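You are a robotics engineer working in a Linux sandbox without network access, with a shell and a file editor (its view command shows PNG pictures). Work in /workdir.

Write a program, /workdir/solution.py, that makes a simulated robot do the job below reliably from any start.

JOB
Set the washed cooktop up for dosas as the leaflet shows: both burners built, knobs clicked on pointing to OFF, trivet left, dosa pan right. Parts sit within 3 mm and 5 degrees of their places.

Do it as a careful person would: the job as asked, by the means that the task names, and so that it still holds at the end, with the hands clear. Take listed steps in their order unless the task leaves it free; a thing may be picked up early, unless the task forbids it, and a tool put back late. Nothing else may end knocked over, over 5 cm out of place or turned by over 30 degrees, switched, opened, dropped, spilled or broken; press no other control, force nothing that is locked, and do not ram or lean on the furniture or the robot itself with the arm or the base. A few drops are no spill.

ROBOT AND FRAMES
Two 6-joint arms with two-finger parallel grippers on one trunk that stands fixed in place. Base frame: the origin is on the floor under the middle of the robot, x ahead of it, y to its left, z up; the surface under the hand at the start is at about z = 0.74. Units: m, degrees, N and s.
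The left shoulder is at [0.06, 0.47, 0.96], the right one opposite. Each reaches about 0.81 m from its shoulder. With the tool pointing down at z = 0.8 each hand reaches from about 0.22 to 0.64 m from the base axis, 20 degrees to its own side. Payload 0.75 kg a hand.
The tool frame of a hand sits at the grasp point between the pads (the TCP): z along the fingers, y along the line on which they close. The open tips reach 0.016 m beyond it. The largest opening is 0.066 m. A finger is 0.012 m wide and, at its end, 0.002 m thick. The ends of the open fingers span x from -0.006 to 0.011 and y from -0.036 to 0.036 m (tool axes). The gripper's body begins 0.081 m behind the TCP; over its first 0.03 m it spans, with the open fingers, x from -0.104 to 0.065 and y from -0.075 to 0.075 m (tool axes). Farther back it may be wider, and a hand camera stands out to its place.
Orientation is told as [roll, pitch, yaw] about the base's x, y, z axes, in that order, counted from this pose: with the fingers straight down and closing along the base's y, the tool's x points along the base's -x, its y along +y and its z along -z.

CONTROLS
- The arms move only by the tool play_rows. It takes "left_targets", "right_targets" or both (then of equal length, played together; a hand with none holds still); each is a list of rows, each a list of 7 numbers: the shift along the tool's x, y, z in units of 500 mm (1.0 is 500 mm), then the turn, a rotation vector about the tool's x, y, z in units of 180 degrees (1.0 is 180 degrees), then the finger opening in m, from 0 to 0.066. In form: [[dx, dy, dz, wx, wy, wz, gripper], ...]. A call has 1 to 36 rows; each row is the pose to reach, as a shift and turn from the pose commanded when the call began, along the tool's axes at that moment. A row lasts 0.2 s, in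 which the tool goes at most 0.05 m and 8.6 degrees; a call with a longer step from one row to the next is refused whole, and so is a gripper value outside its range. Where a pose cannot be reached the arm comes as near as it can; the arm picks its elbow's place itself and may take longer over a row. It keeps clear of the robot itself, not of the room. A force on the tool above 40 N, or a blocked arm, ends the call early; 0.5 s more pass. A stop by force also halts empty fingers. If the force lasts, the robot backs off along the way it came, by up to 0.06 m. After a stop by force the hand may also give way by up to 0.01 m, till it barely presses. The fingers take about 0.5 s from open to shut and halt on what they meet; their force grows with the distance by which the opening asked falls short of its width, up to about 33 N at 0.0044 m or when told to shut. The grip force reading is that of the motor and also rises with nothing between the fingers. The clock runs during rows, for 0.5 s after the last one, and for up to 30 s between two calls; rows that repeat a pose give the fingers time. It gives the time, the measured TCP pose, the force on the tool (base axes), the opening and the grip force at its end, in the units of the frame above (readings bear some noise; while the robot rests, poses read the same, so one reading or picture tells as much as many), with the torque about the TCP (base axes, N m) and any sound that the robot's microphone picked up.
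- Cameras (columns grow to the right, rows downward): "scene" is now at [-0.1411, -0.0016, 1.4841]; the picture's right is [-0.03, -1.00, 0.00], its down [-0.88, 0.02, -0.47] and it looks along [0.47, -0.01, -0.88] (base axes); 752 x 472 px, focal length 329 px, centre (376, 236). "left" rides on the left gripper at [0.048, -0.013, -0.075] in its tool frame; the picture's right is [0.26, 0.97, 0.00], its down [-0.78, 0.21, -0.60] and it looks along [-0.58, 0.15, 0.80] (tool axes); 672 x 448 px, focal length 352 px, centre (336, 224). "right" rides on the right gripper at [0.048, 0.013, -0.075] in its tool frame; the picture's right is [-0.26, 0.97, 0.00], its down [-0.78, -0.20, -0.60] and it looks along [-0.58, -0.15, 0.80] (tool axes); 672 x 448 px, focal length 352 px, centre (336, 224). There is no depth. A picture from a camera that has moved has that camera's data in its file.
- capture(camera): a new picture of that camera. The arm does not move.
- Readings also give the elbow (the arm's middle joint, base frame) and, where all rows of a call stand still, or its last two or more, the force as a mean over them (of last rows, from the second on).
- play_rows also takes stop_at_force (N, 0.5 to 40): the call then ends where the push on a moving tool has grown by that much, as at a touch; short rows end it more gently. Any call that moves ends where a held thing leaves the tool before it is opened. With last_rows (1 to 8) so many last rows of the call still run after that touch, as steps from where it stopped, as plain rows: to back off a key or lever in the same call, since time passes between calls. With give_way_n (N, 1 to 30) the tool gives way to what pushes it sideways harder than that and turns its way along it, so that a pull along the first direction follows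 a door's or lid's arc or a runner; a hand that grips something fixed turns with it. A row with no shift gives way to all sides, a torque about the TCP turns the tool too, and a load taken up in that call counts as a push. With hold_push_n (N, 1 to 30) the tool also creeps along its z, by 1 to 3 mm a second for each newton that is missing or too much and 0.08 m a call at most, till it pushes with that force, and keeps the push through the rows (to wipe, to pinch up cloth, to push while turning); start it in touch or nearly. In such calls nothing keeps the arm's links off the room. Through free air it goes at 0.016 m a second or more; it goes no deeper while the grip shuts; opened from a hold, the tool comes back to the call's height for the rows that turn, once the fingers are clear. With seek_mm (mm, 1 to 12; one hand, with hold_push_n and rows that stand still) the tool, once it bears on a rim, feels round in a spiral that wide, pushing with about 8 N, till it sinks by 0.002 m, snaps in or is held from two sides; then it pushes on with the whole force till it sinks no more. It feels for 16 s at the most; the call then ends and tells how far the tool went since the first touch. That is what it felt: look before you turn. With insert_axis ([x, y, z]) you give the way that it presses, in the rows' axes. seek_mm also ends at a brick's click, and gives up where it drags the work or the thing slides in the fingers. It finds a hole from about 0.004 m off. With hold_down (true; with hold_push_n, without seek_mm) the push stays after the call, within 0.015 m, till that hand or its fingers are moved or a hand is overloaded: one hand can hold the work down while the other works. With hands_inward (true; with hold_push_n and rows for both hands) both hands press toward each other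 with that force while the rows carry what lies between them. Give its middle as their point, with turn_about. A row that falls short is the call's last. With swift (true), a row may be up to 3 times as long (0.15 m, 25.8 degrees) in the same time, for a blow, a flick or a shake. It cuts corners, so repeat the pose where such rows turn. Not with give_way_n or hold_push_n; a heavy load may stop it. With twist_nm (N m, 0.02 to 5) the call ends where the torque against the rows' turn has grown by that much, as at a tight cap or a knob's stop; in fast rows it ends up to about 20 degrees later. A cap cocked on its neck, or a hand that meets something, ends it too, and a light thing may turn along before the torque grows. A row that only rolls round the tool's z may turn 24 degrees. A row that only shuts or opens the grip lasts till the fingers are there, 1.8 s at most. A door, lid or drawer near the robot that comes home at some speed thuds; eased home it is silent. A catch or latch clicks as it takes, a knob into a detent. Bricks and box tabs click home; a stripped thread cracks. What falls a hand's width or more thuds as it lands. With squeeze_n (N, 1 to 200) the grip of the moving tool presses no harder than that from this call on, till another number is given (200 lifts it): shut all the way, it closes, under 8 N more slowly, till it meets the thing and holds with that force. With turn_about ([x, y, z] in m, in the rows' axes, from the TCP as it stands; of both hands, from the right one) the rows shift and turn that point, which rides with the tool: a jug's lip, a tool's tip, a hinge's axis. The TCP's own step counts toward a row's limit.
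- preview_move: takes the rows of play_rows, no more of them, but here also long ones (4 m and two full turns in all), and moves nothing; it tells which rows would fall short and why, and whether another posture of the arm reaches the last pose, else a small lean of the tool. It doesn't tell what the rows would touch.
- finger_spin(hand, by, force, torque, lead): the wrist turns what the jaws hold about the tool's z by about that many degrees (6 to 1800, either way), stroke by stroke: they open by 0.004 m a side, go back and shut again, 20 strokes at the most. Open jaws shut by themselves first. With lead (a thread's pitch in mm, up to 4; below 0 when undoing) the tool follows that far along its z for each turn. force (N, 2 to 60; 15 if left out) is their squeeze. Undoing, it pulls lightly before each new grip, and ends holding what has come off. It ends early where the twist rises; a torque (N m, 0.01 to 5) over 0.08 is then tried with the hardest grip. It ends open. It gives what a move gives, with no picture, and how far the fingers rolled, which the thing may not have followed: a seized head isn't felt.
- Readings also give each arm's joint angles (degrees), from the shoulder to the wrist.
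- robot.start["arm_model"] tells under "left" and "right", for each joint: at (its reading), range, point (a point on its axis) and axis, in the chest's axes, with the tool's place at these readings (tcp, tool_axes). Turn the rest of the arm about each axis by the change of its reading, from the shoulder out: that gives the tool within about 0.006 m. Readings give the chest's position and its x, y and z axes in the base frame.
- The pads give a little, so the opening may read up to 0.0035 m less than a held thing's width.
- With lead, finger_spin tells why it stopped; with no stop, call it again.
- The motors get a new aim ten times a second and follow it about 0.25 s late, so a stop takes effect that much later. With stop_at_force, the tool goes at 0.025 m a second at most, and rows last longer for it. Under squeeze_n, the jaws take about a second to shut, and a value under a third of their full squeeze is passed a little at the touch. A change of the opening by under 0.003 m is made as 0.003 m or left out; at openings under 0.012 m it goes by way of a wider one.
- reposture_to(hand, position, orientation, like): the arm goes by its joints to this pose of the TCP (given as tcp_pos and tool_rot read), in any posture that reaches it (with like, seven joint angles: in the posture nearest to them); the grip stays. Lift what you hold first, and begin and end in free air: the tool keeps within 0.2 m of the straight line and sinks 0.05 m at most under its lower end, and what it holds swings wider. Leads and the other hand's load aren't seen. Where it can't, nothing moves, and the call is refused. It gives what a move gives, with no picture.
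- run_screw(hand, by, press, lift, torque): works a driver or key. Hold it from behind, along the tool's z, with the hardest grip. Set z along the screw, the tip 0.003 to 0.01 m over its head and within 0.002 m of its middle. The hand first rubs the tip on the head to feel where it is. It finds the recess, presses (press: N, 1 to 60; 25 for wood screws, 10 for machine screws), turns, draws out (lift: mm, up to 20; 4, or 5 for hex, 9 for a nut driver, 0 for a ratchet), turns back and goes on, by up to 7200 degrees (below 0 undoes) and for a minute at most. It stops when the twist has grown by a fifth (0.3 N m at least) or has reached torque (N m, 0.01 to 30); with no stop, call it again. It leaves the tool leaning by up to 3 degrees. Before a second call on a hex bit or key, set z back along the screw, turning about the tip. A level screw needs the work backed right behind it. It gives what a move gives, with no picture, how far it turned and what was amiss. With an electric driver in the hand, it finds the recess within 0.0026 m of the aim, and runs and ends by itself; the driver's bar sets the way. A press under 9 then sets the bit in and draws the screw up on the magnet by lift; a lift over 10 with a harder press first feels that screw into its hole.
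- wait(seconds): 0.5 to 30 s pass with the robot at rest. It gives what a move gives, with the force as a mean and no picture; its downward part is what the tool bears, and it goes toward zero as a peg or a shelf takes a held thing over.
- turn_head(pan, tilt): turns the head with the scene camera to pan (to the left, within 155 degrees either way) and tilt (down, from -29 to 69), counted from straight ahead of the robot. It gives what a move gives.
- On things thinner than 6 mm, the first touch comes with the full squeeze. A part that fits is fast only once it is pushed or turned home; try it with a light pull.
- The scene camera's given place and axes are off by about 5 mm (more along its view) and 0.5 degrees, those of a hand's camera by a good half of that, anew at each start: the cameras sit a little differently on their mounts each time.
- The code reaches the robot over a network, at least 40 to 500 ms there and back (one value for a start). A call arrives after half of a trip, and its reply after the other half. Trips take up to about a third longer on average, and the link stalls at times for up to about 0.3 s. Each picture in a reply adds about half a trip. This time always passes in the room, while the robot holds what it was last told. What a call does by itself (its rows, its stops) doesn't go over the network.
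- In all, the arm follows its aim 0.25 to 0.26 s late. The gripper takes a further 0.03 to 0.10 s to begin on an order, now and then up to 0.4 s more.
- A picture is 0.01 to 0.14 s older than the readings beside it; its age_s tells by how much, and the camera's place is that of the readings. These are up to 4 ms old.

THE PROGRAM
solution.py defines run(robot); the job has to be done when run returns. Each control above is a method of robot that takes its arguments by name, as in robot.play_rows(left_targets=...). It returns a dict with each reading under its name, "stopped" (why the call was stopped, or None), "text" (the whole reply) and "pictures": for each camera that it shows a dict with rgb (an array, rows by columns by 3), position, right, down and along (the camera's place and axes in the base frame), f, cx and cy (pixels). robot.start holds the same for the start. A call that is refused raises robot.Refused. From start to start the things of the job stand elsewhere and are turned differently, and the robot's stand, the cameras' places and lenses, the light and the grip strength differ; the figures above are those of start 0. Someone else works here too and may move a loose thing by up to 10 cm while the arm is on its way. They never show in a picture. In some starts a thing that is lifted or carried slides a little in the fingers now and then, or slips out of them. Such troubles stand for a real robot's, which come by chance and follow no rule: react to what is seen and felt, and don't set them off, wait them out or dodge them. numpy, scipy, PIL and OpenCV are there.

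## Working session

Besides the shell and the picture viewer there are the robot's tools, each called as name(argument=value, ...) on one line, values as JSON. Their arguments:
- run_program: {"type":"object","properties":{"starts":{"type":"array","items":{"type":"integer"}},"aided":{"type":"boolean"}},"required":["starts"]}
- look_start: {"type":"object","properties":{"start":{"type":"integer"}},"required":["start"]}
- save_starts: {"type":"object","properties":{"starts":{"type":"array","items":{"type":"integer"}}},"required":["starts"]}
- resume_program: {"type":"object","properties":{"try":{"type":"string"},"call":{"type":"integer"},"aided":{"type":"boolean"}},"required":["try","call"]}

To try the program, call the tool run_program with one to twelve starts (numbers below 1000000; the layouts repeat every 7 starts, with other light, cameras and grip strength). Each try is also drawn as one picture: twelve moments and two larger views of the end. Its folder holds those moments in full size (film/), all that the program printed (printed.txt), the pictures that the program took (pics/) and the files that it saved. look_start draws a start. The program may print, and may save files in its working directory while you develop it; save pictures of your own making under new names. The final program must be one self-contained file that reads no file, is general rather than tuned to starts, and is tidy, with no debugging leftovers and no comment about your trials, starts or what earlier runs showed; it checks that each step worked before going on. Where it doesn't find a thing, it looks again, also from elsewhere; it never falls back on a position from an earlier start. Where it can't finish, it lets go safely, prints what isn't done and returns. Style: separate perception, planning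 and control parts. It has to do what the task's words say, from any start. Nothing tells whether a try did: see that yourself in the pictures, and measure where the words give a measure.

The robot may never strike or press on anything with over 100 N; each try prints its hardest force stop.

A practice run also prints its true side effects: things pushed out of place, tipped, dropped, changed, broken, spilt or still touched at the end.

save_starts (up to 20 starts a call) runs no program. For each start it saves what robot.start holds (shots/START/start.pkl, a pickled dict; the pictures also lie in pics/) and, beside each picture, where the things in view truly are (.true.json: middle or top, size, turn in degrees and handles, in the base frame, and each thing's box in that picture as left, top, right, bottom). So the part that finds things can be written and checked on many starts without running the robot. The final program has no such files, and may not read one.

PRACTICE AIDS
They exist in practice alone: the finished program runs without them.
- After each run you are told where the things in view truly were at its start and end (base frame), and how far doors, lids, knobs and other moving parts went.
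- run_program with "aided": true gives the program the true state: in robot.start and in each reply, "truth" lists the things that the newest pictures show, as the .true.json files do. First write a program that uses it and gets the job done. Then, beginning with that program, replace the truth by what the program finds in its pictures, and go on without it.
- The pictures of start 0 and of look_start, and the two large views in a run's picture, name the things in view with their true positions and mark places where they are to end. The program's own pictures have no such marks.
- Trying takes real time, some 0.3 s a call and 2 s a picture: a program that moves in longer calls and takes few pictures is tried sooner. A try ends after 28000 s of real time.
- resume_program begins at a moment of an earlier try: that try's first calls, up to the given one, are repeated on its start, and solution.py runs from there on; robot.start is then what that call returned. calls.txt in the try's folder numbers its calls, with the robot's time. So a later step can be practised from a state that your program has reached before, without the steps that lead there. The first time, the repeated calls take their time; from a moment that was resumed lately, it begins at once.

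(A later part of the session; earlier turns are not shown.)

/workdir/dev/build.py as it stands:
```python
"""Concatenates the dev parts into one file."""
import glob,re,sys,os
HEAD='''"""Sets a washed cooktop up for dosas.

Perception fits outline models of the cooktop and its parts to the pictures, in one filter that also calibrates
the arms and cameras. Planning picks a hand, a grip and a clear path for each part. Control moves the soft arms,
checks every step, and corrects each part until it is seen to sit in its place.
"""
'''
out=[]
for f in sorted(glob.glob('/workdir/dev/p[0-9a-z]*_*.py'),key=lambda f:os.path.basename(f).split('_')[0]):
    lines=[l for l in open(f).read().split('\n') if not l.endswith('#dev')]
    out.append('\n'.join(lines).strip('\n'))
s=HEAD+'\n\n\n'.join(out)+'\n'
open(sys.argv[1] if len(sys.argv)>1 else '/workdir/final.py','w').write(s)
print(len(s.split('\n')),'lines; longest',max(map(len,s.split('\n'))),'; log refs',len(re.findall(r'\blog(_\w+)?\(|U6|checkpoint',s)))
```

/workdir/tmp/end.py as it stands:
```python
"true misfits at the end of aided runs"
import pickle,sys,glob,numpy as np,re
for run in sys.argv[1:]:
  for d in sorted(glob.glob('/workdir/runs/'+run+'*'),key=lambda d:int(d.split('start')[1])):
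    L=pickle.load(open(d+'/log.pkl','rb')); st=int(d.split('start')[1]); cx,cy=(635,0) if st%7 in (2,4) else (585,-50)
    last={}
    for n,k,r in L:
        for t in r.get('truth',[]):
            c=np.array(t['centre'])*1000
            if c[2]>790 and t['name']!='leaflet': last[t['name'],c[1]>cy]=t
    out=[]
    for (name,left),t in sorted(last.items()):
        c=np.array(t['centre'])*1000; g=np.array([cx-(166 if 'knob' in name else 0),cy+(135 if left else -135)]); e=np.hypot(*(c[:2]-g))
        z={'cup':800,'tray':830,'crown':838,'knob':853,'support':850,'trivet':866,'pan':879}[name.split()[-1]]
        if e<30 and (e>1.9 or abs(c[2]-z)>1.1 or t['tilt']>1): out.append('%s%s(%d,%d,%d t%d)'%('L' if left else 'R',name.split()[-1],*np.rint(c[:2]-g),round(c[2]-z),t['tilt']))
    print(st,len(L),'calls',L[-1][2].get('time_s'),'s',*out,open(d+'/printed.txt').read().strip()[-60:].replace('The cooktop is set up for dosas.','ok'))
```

run_program(starts=[97,98,99,100,101,102,103,104,105,106,107,108], aided=true)

```text
start 97: the program ran to its end; ended at 1127 s after 458 calls; force stops 0; side effects: none; picture: runs/093_start97/film.png
truly, at the start (base frame, m): burner cup middle [0.317, 0.074, 0.776], turned -100.0 degrees; washed drip tray middle [0.285, 0.223, 0.747], turned -89.0 degrees; brass burner crown middle [0.335, -0.155, 0.748], turned -97.0 degrees; washed pan support middle [0.674, 0.35, 0.755], turned -76.0 degrees; burner cup middle [0.337, -0.024, 0.776], turned -91.0 degrees; washed drip tray middle [0.31, -0.475, 0.747], turned -91.0 degrees; brass burner crown middle [0.25, -0.068, 0.748], turned -85.0 degrees; washed pan support middle [0.378, 0.457, 0.755], turned -51.0 degrees; washed trivet middle [0.244, -0.286, 0.745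], turned -89.0 degrees; washed dosa pan middle [0.652, -0.515, 0.753], turned 23.0 degrees; cooktop knob middle [0.232, 0.055, 0.756], turned -71.0 degrees; cooktop knob middle [0.241, -0.171, 0.756], turned -179.0 degrees
truly, at the end (base frame, m): burner cup middle [0.586, 0.085, 0.8], turned -140.0 degrees; washed drip tray middle [0.586, 0.084, 0.83], turned -57.0 degrees; washed pan support middle [0.585, -0.185, 0.85], turned -135.0 degrees; washed drip tray middle [0.586, -0.185, 0.83], turned 79.0 degrees; brass burner crown middle [0.586, 0.085, 0.838], turned 4.0 degrees; washed pan support middle [0.586, 0.084, 0.85], turned 136.0 degrees; washed trivet middle [0.586, 0.085, 0.866], turned -90.0 degrees; washed dosa pan middle [0.585, -0.185, 0.879], turned -65.0 degrees; cooktop knob middle [0.419, 0.085, 0.853], turned -90.0 degrees; cooktop knob middle [0.419, -0.185, 0.853], turned -90.0 degrees
The cooktop is set up for dosas.

start 98: the program ran to its end; ended at 1363 s after 503 calls; force stops 0; side effects: none; picture: runs/093_start98/film.png
truly, at the start (base frame, m): burner cup middle [0.351, 0.064, 0.777], turned -77.0 degrees; washed drip tray middle [0.29, 0.223, 0.747], turned -92.0 degrees; brass burner crown middle [0.352, -0.12, 0.748], turned -120.0 degrees; washed pan support middle [0.586, 0.337, 0.755], turned -59.0 degrees; burner cup middle [0.34, -0.023, 0.776], turned -108.0 degrees; washed drip tray middle [0.32, -0.55, 0.747], turned -99.0 degrees; brass burner crown middle [0.257, -0.074, 0.748], turned -92.0 degrees; washed pan support middle [0.412, 0.473, 0.755], turned -39.0 degrees; washed trivet middle [0.291, -0.299, 0.745], turned -61.0 degrees; washed dosa pan middle [0.672, -0.513, 0.753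], turned 2.0 degrees; cooktop knob middle [0.249, 0.061, 0.756], turned -29.0 degrees; cooktop knob middle [0.233, -0.158, 0.756], turned -165.0 degrees
truly, at the end (base frame, m): burner cup middle [0.585, 0.085, 0.8], turned -119.0 degrees; washed drip tray middle [0.585, 0.084, 0.83], turned -70.0 degrees; washed pan support middle [0.586, -0.185, 0.85], turned -45.0 degrees; washed drip tray middle [0.586, -0.185, 0.83], turned 108.0 degrees; brass burner crown middle [0.586, 0.085, 0.838], turned -22.0 degrees; washed pan support middle [0.585, 0.084, 0.85], turned 135.0 degrees; washed trivet middle [0.586, 0.086, 0.866], turned -90.0 degrees; washed dosa pan middle [0.584, -0.185, 0.879], turned -65.0 degrees; cooktop knob middle [0.419, 0.085, 0.853], turned -90.0 degrees; cooktop knob middle [0.419, -0.185, 0.853], turned -91.0 degrees
The cooktop is set up for dosas.

start 99: the program ran to its end; ended at 1078 s after 444 calls; force stops 0; side effects: none; picture: runs/093_start99/film.png
truly, at the start (base frame, m): burner cup middle [0.344, 0.085, 0.776], turned -83.0 degrees; washed drip tray middle [0.288, 0.223, 0.747], turned -90.0 degrees; brass burner crown middle [0.353, -0.101, 0.748], turned -107.0 degrees; washed pan support middle [0.608, 0.325, 0.755], turned -50.0 degrees; burner cup middle [0.347, -0.003, 0.776], turned -85.0 degrees; washed drip tray middle [0.308, -0.495, 0.747], turned -98.0 degrees; brass burner crown middle [0.241, -0.068, 0.748], turned -107.0 degrees; washed pan support middle [0.329, 0.466, 0.755], turned -42.0 degrees; washed trivet middle [0.339, -0.311, 0.745], turned -91.0 degrees; washed dosa pan middle [0.62, -0.458, 0.753], turned -3.0 degrees; cooktop knob middle [0.235, 0.076, 0.756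], turned -50.0 degrees; cooktop knob middle [0.351, -0.191, 0.756], turned -138.0 degrees
truly, at the end (base frame, m): burner cup middle [0.585, 0.085, 0.8], turned -114.0 degrees; washed drip tray middle [0.585, 0.085, 0.83], turned -70.0 degrees; washed pan support middle [0.585, -0.186, 0.85], turned -45.0 degrees; washed drip tray middle [0.584, -0.186, 0.83], turned 60.0 degrees; brass burner crown middle [0.585, 0.085, 0.838], turned 3.0 degrees; washed pan support middle [0.585, 0.085, 0.85], turned 135.0 degrees; washed trivet middle [0.586, 0.085, 0.866], turned -91.0 degrees; washed dosa pan middle [0.587, -0.185, 0.879], turned -66.0 degrees; cooktop knob middle [0.419, 0.085, 0.853], turned -89.0 degrees; cooktop knob middle [0.419, -0.185, 0.853], turned -89.0 degrees
The cooktop is set up for dosas.

start 100: the program ran to its end; ended at 1363 s after 493 calls; force stops 1, the hardest at 40 N; side effects: none; picture: runs/093_start100/film.png
truly, at the start (base frame, m): burner cup middle [0.385, 0.119, 0.776], turned -100.0 degrees; washed drip tray middle [0.328, 0.26, 0.747], turned -88.0 degrees; brass burner crown middle [0.384, -0.092, 0.748], turned -91.0 degrees; washed pan support middle [0.646, 0.378, 0.755], turned -80.0 degrees; burner cup middle [0.39, 0.034, 0.776], turned -87.0 degrees; washed drip tray middle [0.327, -0.429, 0.747], turned -85.0 degrees; brass burner crown middle [0.261, -0.017, 0.748], turned -84.0 degrees; washed pan support middle [0.396, 0.511, 0.755], turned -36.0 degrees; washed trivet middle [0.314, -0.242, 0.745], turned -110.0 degrees; washed dosa pan middle [0.644, -0.43, 0.753], turned -12.0 degrees; cooktop knob middle [0.3, 0.107, 0.756], turned -21.0 degrees; cooktop knob middle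 [0.289, -0.121, 0.756], turned -160.0 degrees
truly, at the end (base frame, m): burner cup middle [0.635, 0.135, 0.8], turned -131.0 degrees; washed drip tray middle [0.635, 0.135, 0.83], turned 62.0 degrees; washed pan support middle [0.635, -0.134, 0.85], turned -135.0 degrees; washed drip tray middle [0.636, -0.135, 0.83], turned -65.0 degrees; brass burner crown middle [0.635, 0.135, 0.838], turned 25.0 degrees; washed pan support middle [0.635, 0.135, 0.85], turned 135.0 degrees; washed trivet middle [0.636, 0.135, 0.866], turned -90.0 degrees; washed dosa pan middle [0.634, -0.135, 0.879], turned -65.0 degrees; cooktop knob middle [0.469, 0.135, 0.853], turned -90.0 degrees; cooktop knob middle [0.469, -0.135, 0.853], turned -91.0 degrees
The cooktop is set up for dosas.

start 101: the program ran to its end; ended at 1310 s after 468 calls; force stops 0; side effects: none; picture: runs/093_start101/film.png
truly, at the start (base frame, m): burner cup middle [0.321, 0.06, 0.776], turned -89.0 degrees; washed drip tray middle [0.28, 0.222, 0.747], turned -91.0 degrees; brass burner crown middle [0.354, -0.118, 0.748], turned -124.0 degrees; washed pan support middle [0.704, 0.391, 0.755], turned -58.0 degrees; burner cup middle [0.351, -0.016, 0.777], turned -91.0 degrees; washed drip tray middle [0.287, -0.525, 0.747], turned -97.0 degrees; brass burner crown middle [0.229, -0.074, 0.748], turned -80.0 degrees; washed pan support middle [0.37, 0.474, 0.755], turned -35.0 degrees; washed trivet middle [0.28, -0.293, 0.745], turned -90.0 degrees; washed dosa pan middle [0.615, -0.484, 0.753], turned -17.0 degrees; cooktop knob middle [0.237, 0.041, 0.756], turned -27.0 degrees; cooktop knob middle [0.232, -0.176, 0.756], turned -172.0 degrees
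truly, at the end (base frame, m): burner cup middle [0.586, 0.085, 0.8], turned -109.0 degrees; washed drip tray middle [0.585, 0.084, 0.83], turned -70.0 degrees; washed pan support middle [0.585, -0.186, 0.85], turned -135.0 degrees; washed drip tray middle [0.586, -0.185, 0.83], turned 71.0 degrees; brass burner crown middle [0.585, 0.085, 0.838], turned 36.0 degrees; washed pan support middle [0.585, 0.084, 0.85], turned 135.0 degrees; washed trivet middle [0.585, 0.086, 0.866], turned -91.0 degrees; washed dosa pan middle [0.585, -0.185, 0.879], turned -66.0 degrees; cooktop knob middle [0.419, 0.085, 0.853], turned -90.0 degrees; cooktop knob middle [0.419, -0.185, 0.853], turned -89.0 degrees
The cooktop is set up for dosas.

start 102: the program ran to its end; ended at 1316 s after 492 calls; force stops 0; side effects: none; picture: runs/093_start102/film.png
truly, at the start (base frame, m): burner cup middle [0.372, 0.129, 0.776], turned -101.0 degrees; washed drip tray middle [0.322, 0.268, 0.747], turned -90.0 degrees; brass burner crown middle [0.375, -0.067, 0.748], turned -125.0 degrees; washed pan support middle [0.702, 0.396, 0.755], turned -62.0 degrees; burner cup middle [0.375, 0.034, 0.776], turned -85.0 degrees; washed drip tray middle [0.336, -0.459, 0.747], turned -90.0 degrees; brass burner crown middle [0.288, -0.023, 0.748], turned -95.0 degrees; washed pan support middle [0.4, 0.527, 0.755], turned -42.0 degrees; washed trivet middle [0.293, -0.246, 0.745], turned -95.0 degrees; washed dosa pan middle [0.648, -0.463, 0.753], turned 7.0 degrees; cooktop knob middle [0.291, 0.063, 0.756], turned -36.0 degrees; cooktop knob middle [0.272, -0.107, 0.756], turned -175.0 degrees
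truly, at the end (base frame, m): burner cup middle [0.635, 0.135, 0.8], turned -131.0 degrees; washed drip tray middle [0.636, 0.135, 0.83], turned 57.0 degrees; washed pan support middle [0.634, -0.134, 0.85], turned -135.0 degrees; washed drip tray middle [0.635, -0.134, 0.83], turned -18.0 degrees; brass burner crown middle [0.636, 0.135, 0.838], turned -42.0 degrees; washed pan support middle [0.635, 0.134, 0.85], turned 136.0 degrees; washed trivet middle [0.634, 0.135, 0.866], turned -90.0 degrees; washed dosa pan middle [0.634, -0.136, 0.879], turned -66.0 degrees; cooktop knob middle [0.469, 0.135, 0.853], turned -90.0 degrees; cooktop knob middle [0.469, -0.135, 0.853], turned -90.0 degrees
The cooktop is set up for dosas.

start 103: the program ran to its end; ended at 1202 s after 495 calls; force stops 0; side effects: none; picture: runs/093_start103/film.png
truly, at the start (base frame, m): burner cup middle [0.348, 0.085, 0.776], turned -108.0 degrees; washed drip tray middle [0.288, 0.23, 0.747], turned -90.0 degrees; brass burner crown middle [0.341, -0.128, 0.748], turned -126.0 degrees; washed pan support middle [0.613, 0.321, 0.755], turned -93.0 degrees; burner cup middle [0.327, -0.003, 0.776], turned -108.0 degrees; washed drip tray middle [0.299, -0.509, 0.747], turned -105.0 degrees; brass burner crown middle [0.226, -0.068, 0.748], turned -88.0 degrees; washed pan support middle [0.345, 0.455, 0.755], turned -40.0 degrees; washed trivet middle [0.281, -0.291, 0.745], turned -87.0 degrees; washed dosa pan middle [0.624, -0.47, 0.753], turned -6.0 degrees; cooktop knob middle [0.219, 0.051, 0.756], turned -21.0 degrees; cooktop knob middle [0.247, -0.145, 0.756], turned 176.0 degrees
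truly, at the end (base frame, m): burner cup middle [0.585, 0.085, 0.8], turned -144.0 degrees; washed drip tray middle [0.583, 0.085, 0.83], turned -56.0 degrees; washed pan support middle [0.584, -0.186, 0.85], turned -135.0 degrees; washed drip tray middle [0.585, -0.185, 0.83], turned 64.0 degrees; brass burner crown middle [0.584, 0.085, 0.838], turned 33.0 degrees; washed pan support middle [0.584, 0.084, 0.85], turned 135.0 degrees; washed trivet middle [0.585, 0.085, 0.866], turned -90.0 degrees; washed dosa pan middle [0.585, -0.185, 0.879], turned -65.0 degrees; cooktop knob middle [0.419, 0.085, 0.853], turned -90.0 degrees; cooktop knob middle [0.419, -0.185, 0.853], turned -91.0 degrees
The cooktop is set up for dosas.

start 104: the program ran to its end; ended at 1270 s after 484 calls; force stops 0; side effects: none; picture: runs/093_start104/film.png
truly, at the start (base frame, m): burner cup middle [0.317, 0.074, 0.776], turned -100.0 degrees; washed drip tray middle [0.285, 0.223, 0.747], turned -89.0 degrees; brass burner crown middle [0.335, -0.155, 0.748], turned -97.0 degrees; washed pan support middle [0.674, 0.35, 0.755], turned -76.0 degrees; burner cup middle [0.337, -0.024, 0.776], turned -91.0 degrees; washed drip tray middle [0.31, -0.475, 0.747], turned -91.0 degrees; brass burner crown middle [0.25, -0.068, 0.748], turned -85.0 degrees; washed pan support middle [0.378, 0.457, 0.755], turned -51.0 degrees; washed trivet middle [0.244, -0.286, 0.745], turned -89.0 degrees; washed dosa pan middle [0.652, -0.515, 0.753], turned 23.0 degrees; cooktop knob middle [0.232, 0.055, 0.756], turned -71.0 degrees; cooktop knob middle [0.241, -0.171, 0.756], turned -179.0 degrees
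truly, at the end (base frame, m): burner cup middle [0.585, 0.085, 0.8], turned -140.0 degrees; washed drip tray middle [0.585, 0.085, 0.83], turned -70.0 degrees; washed pan support middle [0.586, -0.186, 0.85], turned -137.0 degrees; washed drip tray middle [0.586, -0.186, 0.83], turned 76.0 degrees; brass burner crown middle [0.585, 0.085, 0.838], turned -34.0 degrees; washed pan support middle [0.584, 0.084, 0.85], turned 135.0 degrees; washed trivet middle [0.586, 0.086, 0.866], turned -90.0 degrees; washed dosa pan middle [0.584, -0.185, 0.879], turned -65.0 degrees; cooktop knob middle [0.419, 0.085, 0.853], turned -90.0 degrees; cooktop knob middle [0.419, -0.185, 0.853], turned -91.0 degrees
The cooktop is set up for dosas.

start 105: the program ran to its end; ended at 1323 s after 472 calls; force stops 0; side effects: none; picture: runs/093_start105/film.png
truly, at the start (base frame, m): burner cup middle [0.351, 0.064, 0.777], turned -77.0 degrees; washed drip tray middle [0.29, 0.222, 0.747], turned -92.0 degrees; brass burner crown middle [0.352, -0.121, 0.748], turned -120.0 degrees; washed pan support middle [0.586, 0.337, 0.755], turned -59.0 degrees; burner cup middle [0.34, -0.023, 0.776], turned -108.0 degrees; washed drip tray middle [0.32, -0.55, 0.747], turned -99.0 degrees; brass burner crown middle [0.257, -0.075, 0.748], turned -92.0 degrees; washed pan support middle [0.412, 0.473, 0.755], turned -39.0 degrees; washed trivet middle [0.291, -0.299, 0.745], turned -61.0 degrees; washed dosa pan middle [0.672, -0.513, 0.753], turned 2.0 degrees; cooktop knob middle [0.249, 0.061, 0.756], turned -30.0 degrees; cooktop knob middle [0.232, -0.158, 0.756], turned -165.0 degrees
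truly, at the end (base frame, m): burner cup middle [0.585, 0.085, 0.8], turned -128.0 degrees; washed drip tray middle [0.584, 0.085, 0.83], turned -142.0 degrees; washed pan support middle [0.585, -0.186, 0.85], turned -45.0 degrees; washed drip tray middle [0.585, -0.185, 0.83], turned 105.0 degrees; brass burner crown middle [0.585, 0.085, 0.838], turned -24.0 degrees; washed pan support middle [0.585, 0.084, 0.85], turned 135.0 degrees; washed trivet middle [0.586, 0.086, 0.866], turned -90.0 degrees; washed dosa pan middle [0.584, -0.185, 0.879], turned -66.0 degrees; cooktop knob middle [0.419, 0.085, 0.853], turned -90.0 degrees; cooktop knob middle [0.419, -0.185, 0.853], turned -90.0 degrees
The cooktop is set up for dosas.

start 106: the program ran to its end; ended at 1218 s after 456 calls; force stops 0; side effects: none; picture: runs/093_start106/film.png
truly, at the start (base frame, m): burner cup middle [0.344, 0.085, 0.776], turned -83.0 degrees; washed drip tray middle [0.288, 0.223, 0.747], turned -90.0 degrees; brass burner crown middle [0.353, -0.101, 0.748], turned -107.0 degrees; washed pan support middle [0.608, 0.325, 0.755], turned -50.0 degrees; burner cup middle [0.347, -0.003, 0.776], turned -85.0 degrees; washed drip tray middle [0.308, -0.495, 0.747], turned -98.0 degrees; brass burner crown middle [0.241, -0.068, 0.748], turned -107.0 degrees; washed pan support middle [0.329, 0.466, 0.755], turned -42.0 degrees; washed trivet middle [0.339, -0.311, 0.745], turned -91.0 degrees; washed dosa pan middle [0.62, -0.458, 0.753], turned -3.0 degrees; cooktop knob middle [0.235, 0.076, 0.756], turned -50.0 degrees; cooktop knob middle [0.351, -0.191, 0.756], turned -138.0 degrees
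truly, at the end (base frame, m): burner cup middle [0.585, 0.085, 0.8], turned -124.0 degrees; washed drip tray middle [0.584, 0.084, 0.83], turned -71.0 degrees; washed pan support middle [0.584, -0.185, 0.85], turned -45.0 degrees; washed drip tray middle [0.585, -0.185, 0.83], turned 61.0 degrees; brass burner crown middle [0.586, 0.084, 0.838], turned 2.0 degrees; washed pan support middle [0.585, 0.084, 0.85], turned 135.0 degrees; washed trivet middle [0.586, 0.085, 0.866], turned -90.0 degrees; washed dosa pan middle [0.583, -0.184, 0.879], turned -65.0 degrees; cooktop knob middle [0.419, 0.085, 0.853], turned -90.0 degrees; cooktop knob middle [0.419, -0.185, 0.853], turned -89.0 degrees
The cooktop is set up for dosas.

start 107: the program ran to its end; ended at 1291 s after 491 calls; force stops 0; side effects: none; picture: runs/093_start107/film.png
truly, at the start (base frame, m): burner cup middle [0.385, 0.119, 0.776], turned -100.0 degrees; washed drip tray middle [0.328, 0.26, 0.747], turned -88.0 degrees; brass burner crown middle [0.384, -0.092, 0.748], turned -91.0 degrees; washed pan support middle [0.646, 0.378, 0.755], turned -80.0 degrees; burner cup middle [0.39, 0.034, 0.776], turned -87.0 degrees; washed drip tray middle [0.327, -0.429, 0.747], turned -85.0 degrees; brass burner crown middle [0.261, -0.017, 0.748], turned -84.0 degrees; washed pan support middle [0.396, 0.511, 0.755], turned -36.0 degrees; washed trivet middle [0.314, -0.242, 0.745], turned -110.0 degrees; washed dosa pan middle [0.645, -0.43, 0.753], turned -12.0 degrees; cooktop knob middle [0.3, 0.107, 0.756], turned -21.0 degrees; cooktop knob middle [0.289, -0.121, 0.756], turned -160.0 degrees
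truly, at the end (base frame, m): burner cup middle [0.635, 0.135, 0.8], turned -130.0 degrees; washed drip tray middle [0.635, 0.135, 0.83], turned 61.0 degrees; washed pan support middle [0.634, -0.134, 0.85], turned -135.0 degrees; washed drip tray middle [0.634, -0.134, 0.83], turned -34.0 degrees; brass burner crown middle [0.634, 0.135, 0.838], turned 55.0 degrees; washed pan support middle [0.634, 0.134, 0.85], turned 136.0 degrees; washed trivet middle [0.636, 0.135, 0.866], turned -90.0 degrees; washed dosa pan middle [0.635, -0.135, 0.879], turned -66.0 degrees; cooktop knob middle [0.469, 0.135, 0.853], turned -90.0 degrees; cooktop knob middle [0.469, -0.135, 0.853], turned -91.0 degrees
The cooktop is set up for dosas.

start 108: the program ran to its end; ended at 1290 s after 478 calls; force stops 0; side effects: none; picture: runs/093_start108/film.png
truly, at the start (base frame, m): burner cup middle [0.321, 0.06, 0.776], turned -89.0 degrees; washed drip tray middle [0.28, 0.222, 0.747], turned -91.0 degrees; brass burner crown middle [0.354, -0.118, 0.748], turned -124.0 degrees; washed pan support middle [0.704, 0.391, 0.755], turned -58.0 degrees; burner cup middle [0.351, -0.016, 0.777], turned -91.0 degrees; washed drip tray middle [0.287, -0.525, 0.747], turned -97.0 degrees; brass burner crown middle [0.229, -0.074, 0.748], turned -80.0 degrees; washed pan support middle [0.37, 0.474, 0.755], turned -35.0 degrees; washed trivet middle [0.28, -0.293, 0.745], turned -90.0 degrees; washed dosa pan middle [0.615, -0.484, 0.753], turned -17.0 degrees; cooktop knob middle [0.237, 0.041, 0.756], turned -27.0 degrees; cooktop knob middle [0.232, -0.176, 0.756], turned -172.0 degrees
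truly, at the end (base frame, m): burner cup middle [0.585, 0.085, 0.8], turned -111.0 degrees; washed drip tray middle [0.585, 0.085, 0.83], turned -72.0 degrees; washed pan support middle [0.585, -0.186, 0.85], turned -135.0 degrees; washed drip tray middle [0.585, -0.186, 0.83], turned -65.0 degrees; brass burner crown middle [0.585, 0.085, 0.838], turned 51.0 degrees; washed pan support middle [0.585, 0.085, 0.85], turned 135.0 degrees; washed trivet middle [0.585, 0.086, 0.866], turned -90.0 degrees; washed dosa pan middle [0.585, -0.185, 0.879], turned -66.0 degrees; cooktop knob middle [0.419, 0.085, 0.853], turned -90.0 degrees; cooktop knob middle [0.419, -0.185, 0.853], turned -90.0 degrees
The cooktop is set up for dosas.
```

```bash
cd /workdir; python3 tmp/end.py runs/093_start* 2>/dev/null | head -0; python3 tmp/end.py $(ls runs | grep ^093_); for r in $(ls runs | grep ^093_); do echo "-- $r"; dev/ls_ $r 14 130; done
```

```text
100 493 calls 1362.8 s ok
101 468 calls 1310.2 s ok
102 492 calls 1315.7 s ok
103 495 calls 1202.1 s Ltray(-2,0,0 t0) ok
104 484 calls 1269.8 s ok
105 472 calls 1323.3 s ok
106 456 calls 1217.5 s Rpan(-2,1,0 t0) ok
107 491 calls 1291.3 s ok
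108 478 calls 1289.7 s ok
97 458 calls 1127.0 s ok
98 503 calls 1363.0 s ok
99 444 calls 1077.5 s Rpan(2,0,0 t0) ok
-- 093_start100
== 093_start100: 15 moves: left tray x3; right tray x3; right dosa pan x2; 
[41 147s] WIDER burner cup 0
[428 1213s] STOP play_rows stopped in row 7 (left hand): the force on the tool passed its limit at 40 N (the readings are from aft
-- 093_start101
== 093_start101: 16 moves: left tray x3; right tray x3; right knob  x2; 
-- 093_start102
== 093_start102: 17 moves: left tray x4; right tray x3; 
[41 141s] WIDER burner cup 0
[58 186s] STOP play_rows stopped in row 10 (right hand): the held thing left the tool; the commanded pose is now the measured one
[59 187s] SETBACK stopped in row 10 (right hand): the held thing left the tool; the commanded pose is now the measured one
[59 187s] MISSING burner cup [374.28  36.46 786.13]
[75 240s] WIDER burner cup 0
[343 919s] WIDER pan support 0
-- 093_start103
== 093_start103: 17 moves: left tray x3; right tray x3; 
[187 496s] STOP play_rows stopped in row 10 (right hand): the held thing left the tool; the commanded pose is now the measured one
[188 497s] SETBACK stopped in row 10 (right hand): the held thing left the tool; the commanded pose is now the measured one
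[188 497s] MISSING burner crown [ 338.54 -124.35  780.97]
-- 093_start104
== 093_start104: 15 moves: left tray x3; 
[150 442s] MISSING burner crown [247.9  -66.53 739.52]
[150 442s] SETBACK the burner crown is not where it was
[212 604s] WIDER knob 0
[244 682s] SETBACK in thread [0. 0. 0.]
-- 093_start105
== 093_start105: 16 moves: left tray x3; right tray x3; 
[81 259s] MISSING drip tray [300.39 222.46 737.48]
[81 259s] SETBACK the drip tray is not where it was
-- 093_start106
== 093_start106: 16 moves: left tray x3; right knob  x2; 
[215 603s] MISSING knob [ 345.41 -190.98  742.84]
[215 603s] SETBACK the knob is not where it was
-- 093_start107
== 093_start107: 17 moves: left tray x3; right tray x5; 
[58 183s] SETBACK too deep -5.22
-- 093_start108
== 093_start108: 16 moves: left tray x3; right knob  x2; 
[161 467s] STOP play_rows stopped in row 12 (left hand): the held thing left the tool; the commanded pose is now the measured one
[161 467s]   > heard: thud
[162 468s] SETBACK in put stopped in row 12 (left hand): the held thing left the tool; the commanded pose is now the measured one 
[163 470s] SETBACK stopped in row 12 (left hand): the held thing left the tool; the commanded pose is now the measured one
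[163 470s] MISSING burner crown [273.33 -71.29 858.83]
[321 858s] WIDER pan support 0
-- 093_start97
== 093_start97: 14 moves: 
[178 488s] MISSING knob [232.21  56.24 741.55]
[178 488s] SETBACK the knob is not where it was
[192 519s] WIDER knob 0
-- 093_start98
== 093_start98: 17 moves: left tray x4; right tray x3; 
[248 702s] SETBACK the knob is turned another way
[260 733s] WIDER knob 0
[264 746s] SETBACK in thread [0. 0. 0.]
-- 093_start99
== 093_start99: 15 moves: left tray x3; right knob  x2; 
```

```bash
cd /workdir; grep -v "settle\|sighting\|short\|cooktop" runs/093_start100/log.txt | awk -F'[][ ]' '($2>=405 && $2<=493)' | cut -c1-190 | grep -v "fit \|INHAND" | head -90
```

```text
[405 1148s] reared 5.6 [ 7.86 -6.64  1.4 ] [-1.46 -0.31  0.41] [5.4, -4.3, 4.4]
[406 1148s] TRUTH reared Pan [ 330. -157.  861.] z [ 711. 1011.] yaw -87 tilt 80 | est-true [-10.01  -7.58   7.13] dyaw 12.4 lean 87
[406 1148s] CHECKPOINT 406
[408 1156s] TRUTH vantage Pan [ 330. -157.  861.] z [ 711. 1011.] yaw -87 tilt 80 | est-true [ 0.08 -4.3   1.67] dyaw 7.28 lean 80.2
[411 1166s] TRUTH join Pan [ 329. -157.  861.] z [ 711. 1011.] yaw -87 tilt 80 | est-true [0.5  2.52 1.24] dyaw 5.7 lean 79.6
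[413 1173s] at rim [-1.07  0.33 -1.36 -0.18  0.07  0.26]
[414 1175s] rim gap 5.6
[414 1175s] CHECKPOINT 414
[417 1181s] TRUTH weight Pan [ 326. -157.  862.] z [ 711. 1012.] yaw -85 tilt 80 | est-true [2.04 2.32 1.31] dyaw 5.28 lean 79.1
[418 1184s]   borne left 4.2 [-1.77 -1.03  4.32] [ 4.4  -0.13 -0.62] [1.4, -1.7, -8.4] [ 49.  42.  59.  53.  77. -84.] [ 0.06  0.16 -0.31 -0.12  0.21 -0.14]
[418 1184s]   borne right 4.7 [ 3.03 -0.38  3.16] [-0.5   0.08 -0.64] [3.1, -0.2, -4.1] [ 14.  -1. 132.  37.  43.  64.] [0.01 0.02 0.17 0.23 0.15 0.03]
[418 1184s] TRUTH by hands Pan [ 328. -158.  903.] z [ 754. 1051.] yaw -84 tilt 78 | est-true [1.24 3.05 1.82] dyaw 4.44 lean 75.8
[419 1184s] TRUTH by left Pan [ 328. -158.  903.] z [ 754. 1051.] yaw -84 tilt 78 | est-true [0.16 3.12 2.5 ] dyaw 6.05 lean 77.9
[420 1184s] seek 0.83 0.835 0.758 [ 3.15 -1.41 -3.12  0.25 -0.24 -0.4 ]
[420 1184s] TRUTH sought Pan [ 328. -158.  903.] z [ 754. 1051.] yaw -84 tilt 78 | est-true [0.2  3.13 2.52] dyaw 6.05 lean 77.9
[420 1184s] slides [2.860414681455314, 1.7094927226248018]
[421 1193s]   borne left 3.9 [ 8.12  1.87 -1.24] [ 6.09  2.42 -1.12] [13.1, -12.6, -2.8] [ 52.  42.  34.  40.  92. -70.] [ 0.49  0.   -0.29 -0.17  0.25 -0.2 ]
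[421 1193s]   borne right 4.2 [ 1.62 -1.32  0.62] [-0.33 -0.16  0.48] [1.7, -2.7, -4.8] [ 16. -19. 128.  27.  48.  76.] [ 0.06  0.02  0.19  0.24  0.19 -0.03]
[421 1193s] TRUTH by hands Pan [ 333. -157. 1009.] z [ 873. 1144.] yaw -83 tilt 67 | est-true [0.95 3.1  4.22] dyaw 1.74 lean 64.3
[422 1193s] TRUTH by left Pan [ 333. -157. 1009.] z [ 873. 1144.] yaw -83 tilt 67 | est-true [0.62 3.25 4.34] dyaw 2.66 lean 67.7
[423 1193s] seek 0.844 0.85 0.764 [ 3.81  0.06 -3.57  0.5  -0.78 -1.02]
[423 1193s] TRUTH sought Pan [ 333. -157. 1009.] z [ 873. 1144.] yaw -83 tilt 67 | est-true [0.65 3.26 4.35] dyaw 2.66 lean 67.7
[423 1193s] slides [4.382466596496733, 3.2222889985331213]
[425 1209s]   borne left 3.9 [ 1.47 -1.51  3.59] [-0.63  0.3  -0.04] [-0.2, 0.1, -8.9] [ 53.  61.  30. -26.  50. -70.] [ 0.47 -0.08  0.49 -0.07  0.2  -0.24]
[425 1209s]   borne right 4.2 [ 0.43 -0.43  1.29] [-0.49 -0.17  0.88] [6.1, 0.3, -6.7] [  6.  48.  81. 120.  51. -53.] [ 0.06  0.    0.19  0.09  0.12 -0.14]
[425 1209s] TRUTH by hands Pan [ 639. -139.  908.] z [893. 922.] yaw -66 tilt 0 | est-true [-5.58  0.23  6.48] dyaw 0.677 lean 0.612
[426 1209s] TRUTH by left Pan [ 639. -139.  907.] z [893. 922.] yaw -66 tilt 0 | est-true [-4.83  0.84  4.81] dyaw 0.289 lean 0.954
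[427 1209s] TRUTH by scene Pan [ 639. -140.  906.] z [892. 921.] yaw -66 tilt 0 | est-true [-2.44 -3.07  3.21] dyaw 0.0334 lean 0.142
[427 1209s] CHECKPOINT 427
[428 1213s] STOP play_rows stopped in row 7 (left hand): the force on the tool passed its limit at 40 N (the readings are from after the stop); the commanded pose is now the measured one
[431 1218s]   borne left 3.8 [2.38 0.85 2.13] [ 1.36  1.2  -0.18] [7.8, -10.5, -8.1] [ 54.  61.  33. -30.  49. -65.] [ 0.49 -0.08  0.52  0.02  0.22 -0.3 ]
[431 1218s]   borne right 4.2 [ 1.09 -1.11  0.15] [ 0.01 -0.27  0.41] [-3.1, 0.9, -4.5] [  7.  51.  81. 122.  52. -55.] [ 0.07 -0.    0.21  0.05  0.15 -0.21]
[431 1218s] TRUTH by hands Pan [ 635. -134.  887.] z [872. 902.] yaw -66 tilt 1 | est-true [-2.57 -3.93  2.04] dyaw 0.222 lean 0.463
[432 1218s] TRUTH by left Pan [ 635. -134.  887.] z [872. 902.] yaw -66 tilt 1 | est-true [-2.47 -3.6   1.83] dyaw 0.498 lean 0.537
[433 1218s] TRUTH by scene Pan [ 635. -134.  887.] z [872. 902.] yaw -66 tilt 1 | est-true [-2.37 -4.02  1.69] dyaw 0.47 lean 0.391
[433 1218s] miss 6 [ 1.08  1.81  1.01 -0.31  0.25 -0.24]
[434 1222s]   borne left 3.8 [-0.56  0.4  -2.09] [0.82 0.41 0.26] [-6.4, 8.0, -9.8] [ 54.  61.  34. -31.  49. -64.] [ 0.48 -0.09  0.43  0.07  0.21 -0.31]
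[434 1222s]   borne right 4.2 [-1.19 -0.12 -3.28] [ 0.2  -0.18  0.52] [-2.9, -0.9, -6.4] [  7.  51.  82. 122.  52. -56.] [ 0.07 -0.    0.12 -0.03  0.15 -0.19]
[434 1222s] TRUTH by hands Pan [ 632. -134.  883.] z [868. 899.] yaw -65 tilt 1 | est-true [-2.33 -3.65  2.08] dyaw -0.477 lean 0.258
[435 1222s] TRUTH by left Pan [ 632. -134.  883.] z [868. 899.] yaw -65 tilt 1 | est-true [-2.29 -3.54  1.93] dyaw -0.57 lean 0.474
[436 1222s] TRUTH by scene Pan [ 632. -134.  884.] z [868. 899.] yaw -65 tilt 1 | est-true [-2.21 -3.6   0.9 ] dyaw -0.564 lean 0.377
[436 1222s] miss 6 [-0.47 -0.6  -2.78 -0.34  0.18 -0.27]
[437 1226s]   borne left 3.9 [-0.04  0.08  0.75] [0.16 0.25 0.17] [-5.9, 9.9, -10.4] [ 54.  61.  33. -32.  49. -64.] [ 0.48 -0.09  0.43  0.07  0.21 -0.31]
[437 1226s]   borne right 4.2 [-0.17  0.13  0.64] [-0.17 -0.02 -0.14] [2.3, 0.1, -5.3] [  7.  52.  81. 122.  53. -57.] [ 0.07 -0.    0.12 -0.03  0.15 -0.19]
[437 1226s] TRUTH by hands Pan [ 633. -134.  879.] z [866. 893.] yaw -65 tilt 0 | est-true [-2.64 -3.66  1.97] dyaw -0.3 lean 0.207
[438 1226s] TRUTH by left Pan [ 633. -134.  880.] z [866. 893.] yaw -65 tilt 0 | est-true [-2.55 -3.64  1.11] dyaw -0.248 lean 0.421
[439 1226s] TRUTH by scene Pan [ 633. -134.  880.] z [865. 894.] yaw -65 tilt 0 | est-true [-2.73 -3.58  1.14] dyaw -0.283 lean 0.43
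[439 1226s] miss 0 [-0.3  -0.   -0.54  0.38  0.23  0.01]
[439 1226s] miss 0 [-0.3  -0.   -0.54  0.38  0.23  0.01]
[441 1231s] TRUTH weight Pan [ 632. -134.  880.] z [864. 896.] yaw -65 tilt 1 | est-true [-2.06 -3.32  1.39] dyaw -0.316 lean 0.735
[442 1231s] TRUTH rest Pan [ 632. -134.  880.] z [864. 895.] yaw -65 tilt 1 | est-true [-2.06 -3.32  1.39] dyaw -0.316 lean 0.735
[448 1253s] MISFIT right dosa pan [-2.74 -2.37  0.1 ] lean 0.278 yaw -0.395
[448 1253s] TRUTH left Pan [ 632. -134.  879.] z [866. 892.] yaw -65 tilt 0 | est-true [-2.8  -3.01  2.24] dyaw -0.691 lean 0.257
[454 1271s] at ear [ 0.94 -2.41 -0.16  0.4   0.03  0.23]
[455 1273s] ear gap 4.2
[458 1283s] TRUTH join Pan [ 632. -134.  879.] z [866. 892.] yaw -65 tilt 0 | est-true [-2.86 -3.05  2.  ] dyaw -0.667 lean 0.248
[460 1290s] at rim [-0.1  -0.44 -0.86 -0.07  0.06 -0.06]
[461 1292s] rim gap 6.5
[461 1292s] TRUTH by hands Pan [ 632. -134.  879.] z [866. 892.] yaw -65 tilt 0 | est-true [-2.86 -3.05  2.  ] dyaw -0.667 lean 0.248
[462 1292s] TRUTH by left Pan [ 632. -134.  879.] z [866. 892.] yaw -65 tilt 0 | est-true [-2.99 -3.37  1.93] dyaw -0.302 lean 0.19
[463 1292s] TRUTH by scene Pan [ 632. -134.  879.] z [866. 892.] yaw -65 tilt 0 | est-true [-2.89 -3.13  2.02] dyaw -0.395 lean 0.231
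[465 1297s] TRUTH weight Pan [ 632. -134.  879.] z [865. 893.] yaw -65 tilt 0 | est-true [-3.26 -2.54  2.56] dyaw -0.23 lean 0.683
[466 1300s]   borne left 5.5 [-1.6  -1.53 -0.55] [1.15 1.11 0.22] [1.2, -1.2, -7.6] [ 53.  53.  55. -39.  25. -52.] [-0.11  0.05 -0.05 -0.04 -0.01  0.02]
[466 1300s]   borne right 4.2 [-0.19 -0.35  1.57] [-0.42  0.15 -0.19] [0.2, -0.6, -5.0] [  8.  50.  84. 127.  52. -59.] [ 0.02  0.03 -0.14  0.09  0.14 -0.02]
[466 1300s] TRUTH by hands Pan [ 631. -135.  888.] z [871. 904.] yaw -65 tilt 1 | est-true [-3.38 -2.44  2.06] dyaw 0.231 lean 1.36
[467 1300s] TRUTH by left Pan [ 631. -135.  888.] z [871. 905.] yaw -65 tilt 1 | est-true [-3.4  -2.57  2.16] dyaw 0.167 lean 1.1
[468 1300s] TRUTH by scene Pan [ 631. -135.  888.] z [871. 905.] yaw -65 tilt 1 | est-true [-3.26 -2.66  2.21] dyaw 0.101 lean 1.2
[469 1304s]   borne left 5.3 [ 0.71  2.2  -6.27] [-0.75 -0.57  0.01] [-4.7, 6.1, -9.7] [ 52.  53.  55. -36.  23. -54.] [-0.07 -0.04 -0.05 -0.76 -0.05  0.69]
[469 1304s]   borne right 4.3 [0.17 1.76 0.85] [-0.29  0.11 -0.76] [-3.6, 0.3, -5.4] [  8.  51.  83. 126.  51. -59.] [-0.01  0.   -0.1   0.06  0.1   0.39]
[469 1304s] TRUTH by hands Pan [ 634. -134.  881.] z [862. 900.] yaw -65 tilt 2 | est-true [-3.   -2.67  2.88] dyaw -0.154 lean 1.65
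[470 1304s] TRUTH by left Pan [ 634. -134.  881.] z [862. 900.] yaw -65 tilt 2 | est-true [-3.06 -2.74  2.44] dyaw 0.0739 lean 1.6
[471 1304s] TRUTH by scene Pan [ 634. -134.  881.] z [862. 900.] yaw -65 tilt 2 | est-true [-2.9  -3.08  2.43] dyaw -0.0142 lean 1.65
[471 1304s] miss 6 [-0.74  1.18 -3.71 -0.19 -1.64 -0.01]
[472 1308s]   borne left 5.5 [1.58 0.57 1.07] [-0.89 -0.01 -0.25] [2.1, 0.1, -8.3] [ 52.  53.  53. -34.  25. -56.] [-0.06 -0.04 -0.07  0.14  0.01 -0.35]
[472 1308s]   borne right 4.3 [0.67 0.07 1.41] [-0.17 -0.01 -0.12] [-0.4, 0.7, -5.0] [  8.  51.  83. 127.  52. -58.] [-0.01  0.   -0.04  0.05  0.1   0.39]
[472 1308s] TRUTH by hands Pan [ 635. -135.  886.] z [873. 899.] yaw -65 tilt 0 | est-true [-3.29 -3.31  2.4 ] dyaw -0.233 lean 0.149
[473 1308s] TRUTH by left Pan [ 635. -135.  886.] z [873. 899.] yaw -65 tilt 0 | est-true [-3.36 -3.45  2.51] dyaw -0.21 lean 0.199
[474 1308s] TRUTH by scene Pan [ 635. -135.  886.] z [873. 900.] yaw -65 tilt 0 | est-true [-3.38 -3.24  2.53] dyaw -0.259 lean 0.229
[474 1308s] miss 6 [ 0.17  1.26  1.39  0.22 -0.06 -0.26]
[475 1312s]   borne left 5.6 [0.06 0.07 0.73] [0.04 0.1  0.39] [5.7, -8.1, -8.5] [ 52.  53.  53. -35.  26. -56.] [-0.06 -0.04 -0.03  0.13 -0.04 -0.26]
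[475 1312s]   borne right 4.2 [-0.38 -0.15 -1.31] [-0.09  0.06  0.24] [3.6, 0.2, -7.9] [  8.  51.  82. 126.  52. -57.] [-0.   -0.03 -0.04  0.04  0.05  0.37]
[475 1312s] TRUTH by hands Pan [ 633. -135.  885.] z [870. 899.] yaw -65 tilt 1 | est-true [-2.65 -3.65  2.1 ] dyaw -0.102 lean 0.512
[476 1312s] TRUTH by left Pan [ 633. -135.  885.] z [870. 899.] yaw -65 tilt 1 | est-true [-2.76 -3.81  2.21] dyaw -0.134 lean 0.574
[477 1312s] TRUTH by scene Pan [ 634. -135.  885.] z [870. 899.] yaw -65 tilt 1 | est-true [-3.72 -3.61  2.17] dyaw -0.229 lean 0.562
[477 1312s] miss 6 [-0.19 -0.11  0.03  0.25  0.5  -0.23]
[478 1316s]   borne left 5.3 [0.41 0.42 1.33] [0.35 0.18 0.31] [-4.2, 6.3, -7.8] [ 52.  54.  53. -36.  25. -55.] [-0.06 -0.04 -0.03  0.13 -0.04 -0.26]
[478 1316s]   borne right 4.2 [0.55 0.23 2.62] [-0.32  0.   -0.43] [0.5, 0.7, -6.8] [  8.  52.  82. 126.  52. -58.] [-0.   -0.03 -0.04  0.04  0.05  0.37]
[478 1316s] TRUTH by hands Pan [ 634. -135.  879.] z [865. 893.] yaw -65 tilt 0 | est-true [-3.06 -3.28  2.63] dyaw 0.0174 lean 0.43
[479 1316s] TRUTH by left Pan [ 634. -135.  879.] z [865. 893.] yaw -65 tilt 0 | est-true [-3.17 -3.52  2.69] dyaw 0.235 lean 0.289
[480 1316s] TRUTH by scene Pan [ 634. -135.  879.] z [866. 893.] yaw -65 tilt 0 | est-true [-3.23 -3.4   2.65] dyaw 0.158 lean 0.333
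```

```bash
cd /workdir; python3 dev/build.py /workdir/final.py; wc -l final.py; python3 - <<'E'
import ast,re,collections
src=open('final.py').read(); t=ast.parse(src)
defs=collections.Counter(); uses=collections.Counter()
for n in ast.walk(t):
    if isinstance(n,(ast.FunctionDef,ast.ClassDef)): defs[n.name]+=1
    elif isinstance(n,ast.Name): (defs if isinstance(n.ctx,ast.Store) else uses)[n.id]+=1
    elif isinstance(n,ast.Attribute): (defs if isinstance(n.ctx,ast.Store) else uses)[n.attr]+=1
    elif isinstance(n,ast.alias): defs[n.asname or n.name]+=1
    elif isinstance(n,ast.keyword): pass
print('unused',[d for d in defs if not uses[d]])
# unused args / locals
for f in ast.walk(t):
    if isinstance(f,ast.FunctionDef):
        loads={n.id for n in ast.walk(f) if isinstance(n,ast.Name) and isinstance(n.ctx,ast.Load)}
        st={n.id for n in ast.walk(f) if isinstance(n,ast.Name) and isinstance(n.ctx,ast.Store)}|{a.arg for a in f.args.args}
        u=st-loads-{'self','_'}
        if u: print(f.name,u)
# defaults never passed
for i,l in enumerate(src.split('\n')):
    if len(l)>120: print(i+1,len(l),l.strip()[:70])
E
head -30 final.py; grep -n "log\|checkpoint\|truth" final.py
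```

```text
2906 lines; longest 131 ; log refs 0
2905 final.py
unused ['run', '__getitem__', '__len__', 'rays', '_']
351 122 score = edge_strength(picture, trace, pixels, radius) @ trace.weight /
1086 121 pixels = picture.project(np.float32(trace.points) + np.float32((places
1376 122 and those for `leaving` it, from the first touch on. It holds at the g
1678 121 options = [grip.turned(angle) for angle in range(0, 360, 15) if abs(wr
2375 131 arm.glide(stance((gone @ way + share * (centring_stroke(level, way) - 
2461 122 self.world.put(pan, flat_pose(*end[:2, 3], pan.pose[2, 3], yaw_of(end)
2615 126 self.world.put(pan, flat_pose(*pan.pose[:2, 3], goal[2, 3], yaw_of(pan
2782 125 yield partial(self.adjust, via=around_tray_and_back), plan_adjustment(
"""Sets a washed cooktop up for dosas.

Perception fits outline models of the cooktop and its parts to the pictures, in one filter that also calibrates
the arms and cameras. Planning picks a hand, a grip and a clear path for each part. Control moves the soft arms,
checks every step, and corrects each part until it is seen to sit in its place.
"""
import copy
import math
from contextlib import suppress
from dataclasses import dataclass, replace
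from functools import cached_property, partial, reduce
from itertools import groupby, product

import cv2
import numpy as np
from scipy.linalg import block_diag
from scipy.spatial.transform import Rotation

# ======================================================================================
# Geometry: poses are 4 x 4 matrices, lengths are in m, named angles in degrees.
# ======================================================================================

MM = 0.001
DEG = np.pi / 180
UP = np.array([0.0, 0.0, 1.0])
FINGERS_DOWN = np.diag([-1.0, 1.0, -1.0])


def turn(vector):
    return cv2.Rodrigues(np.asarray(vector, float))[0]
```

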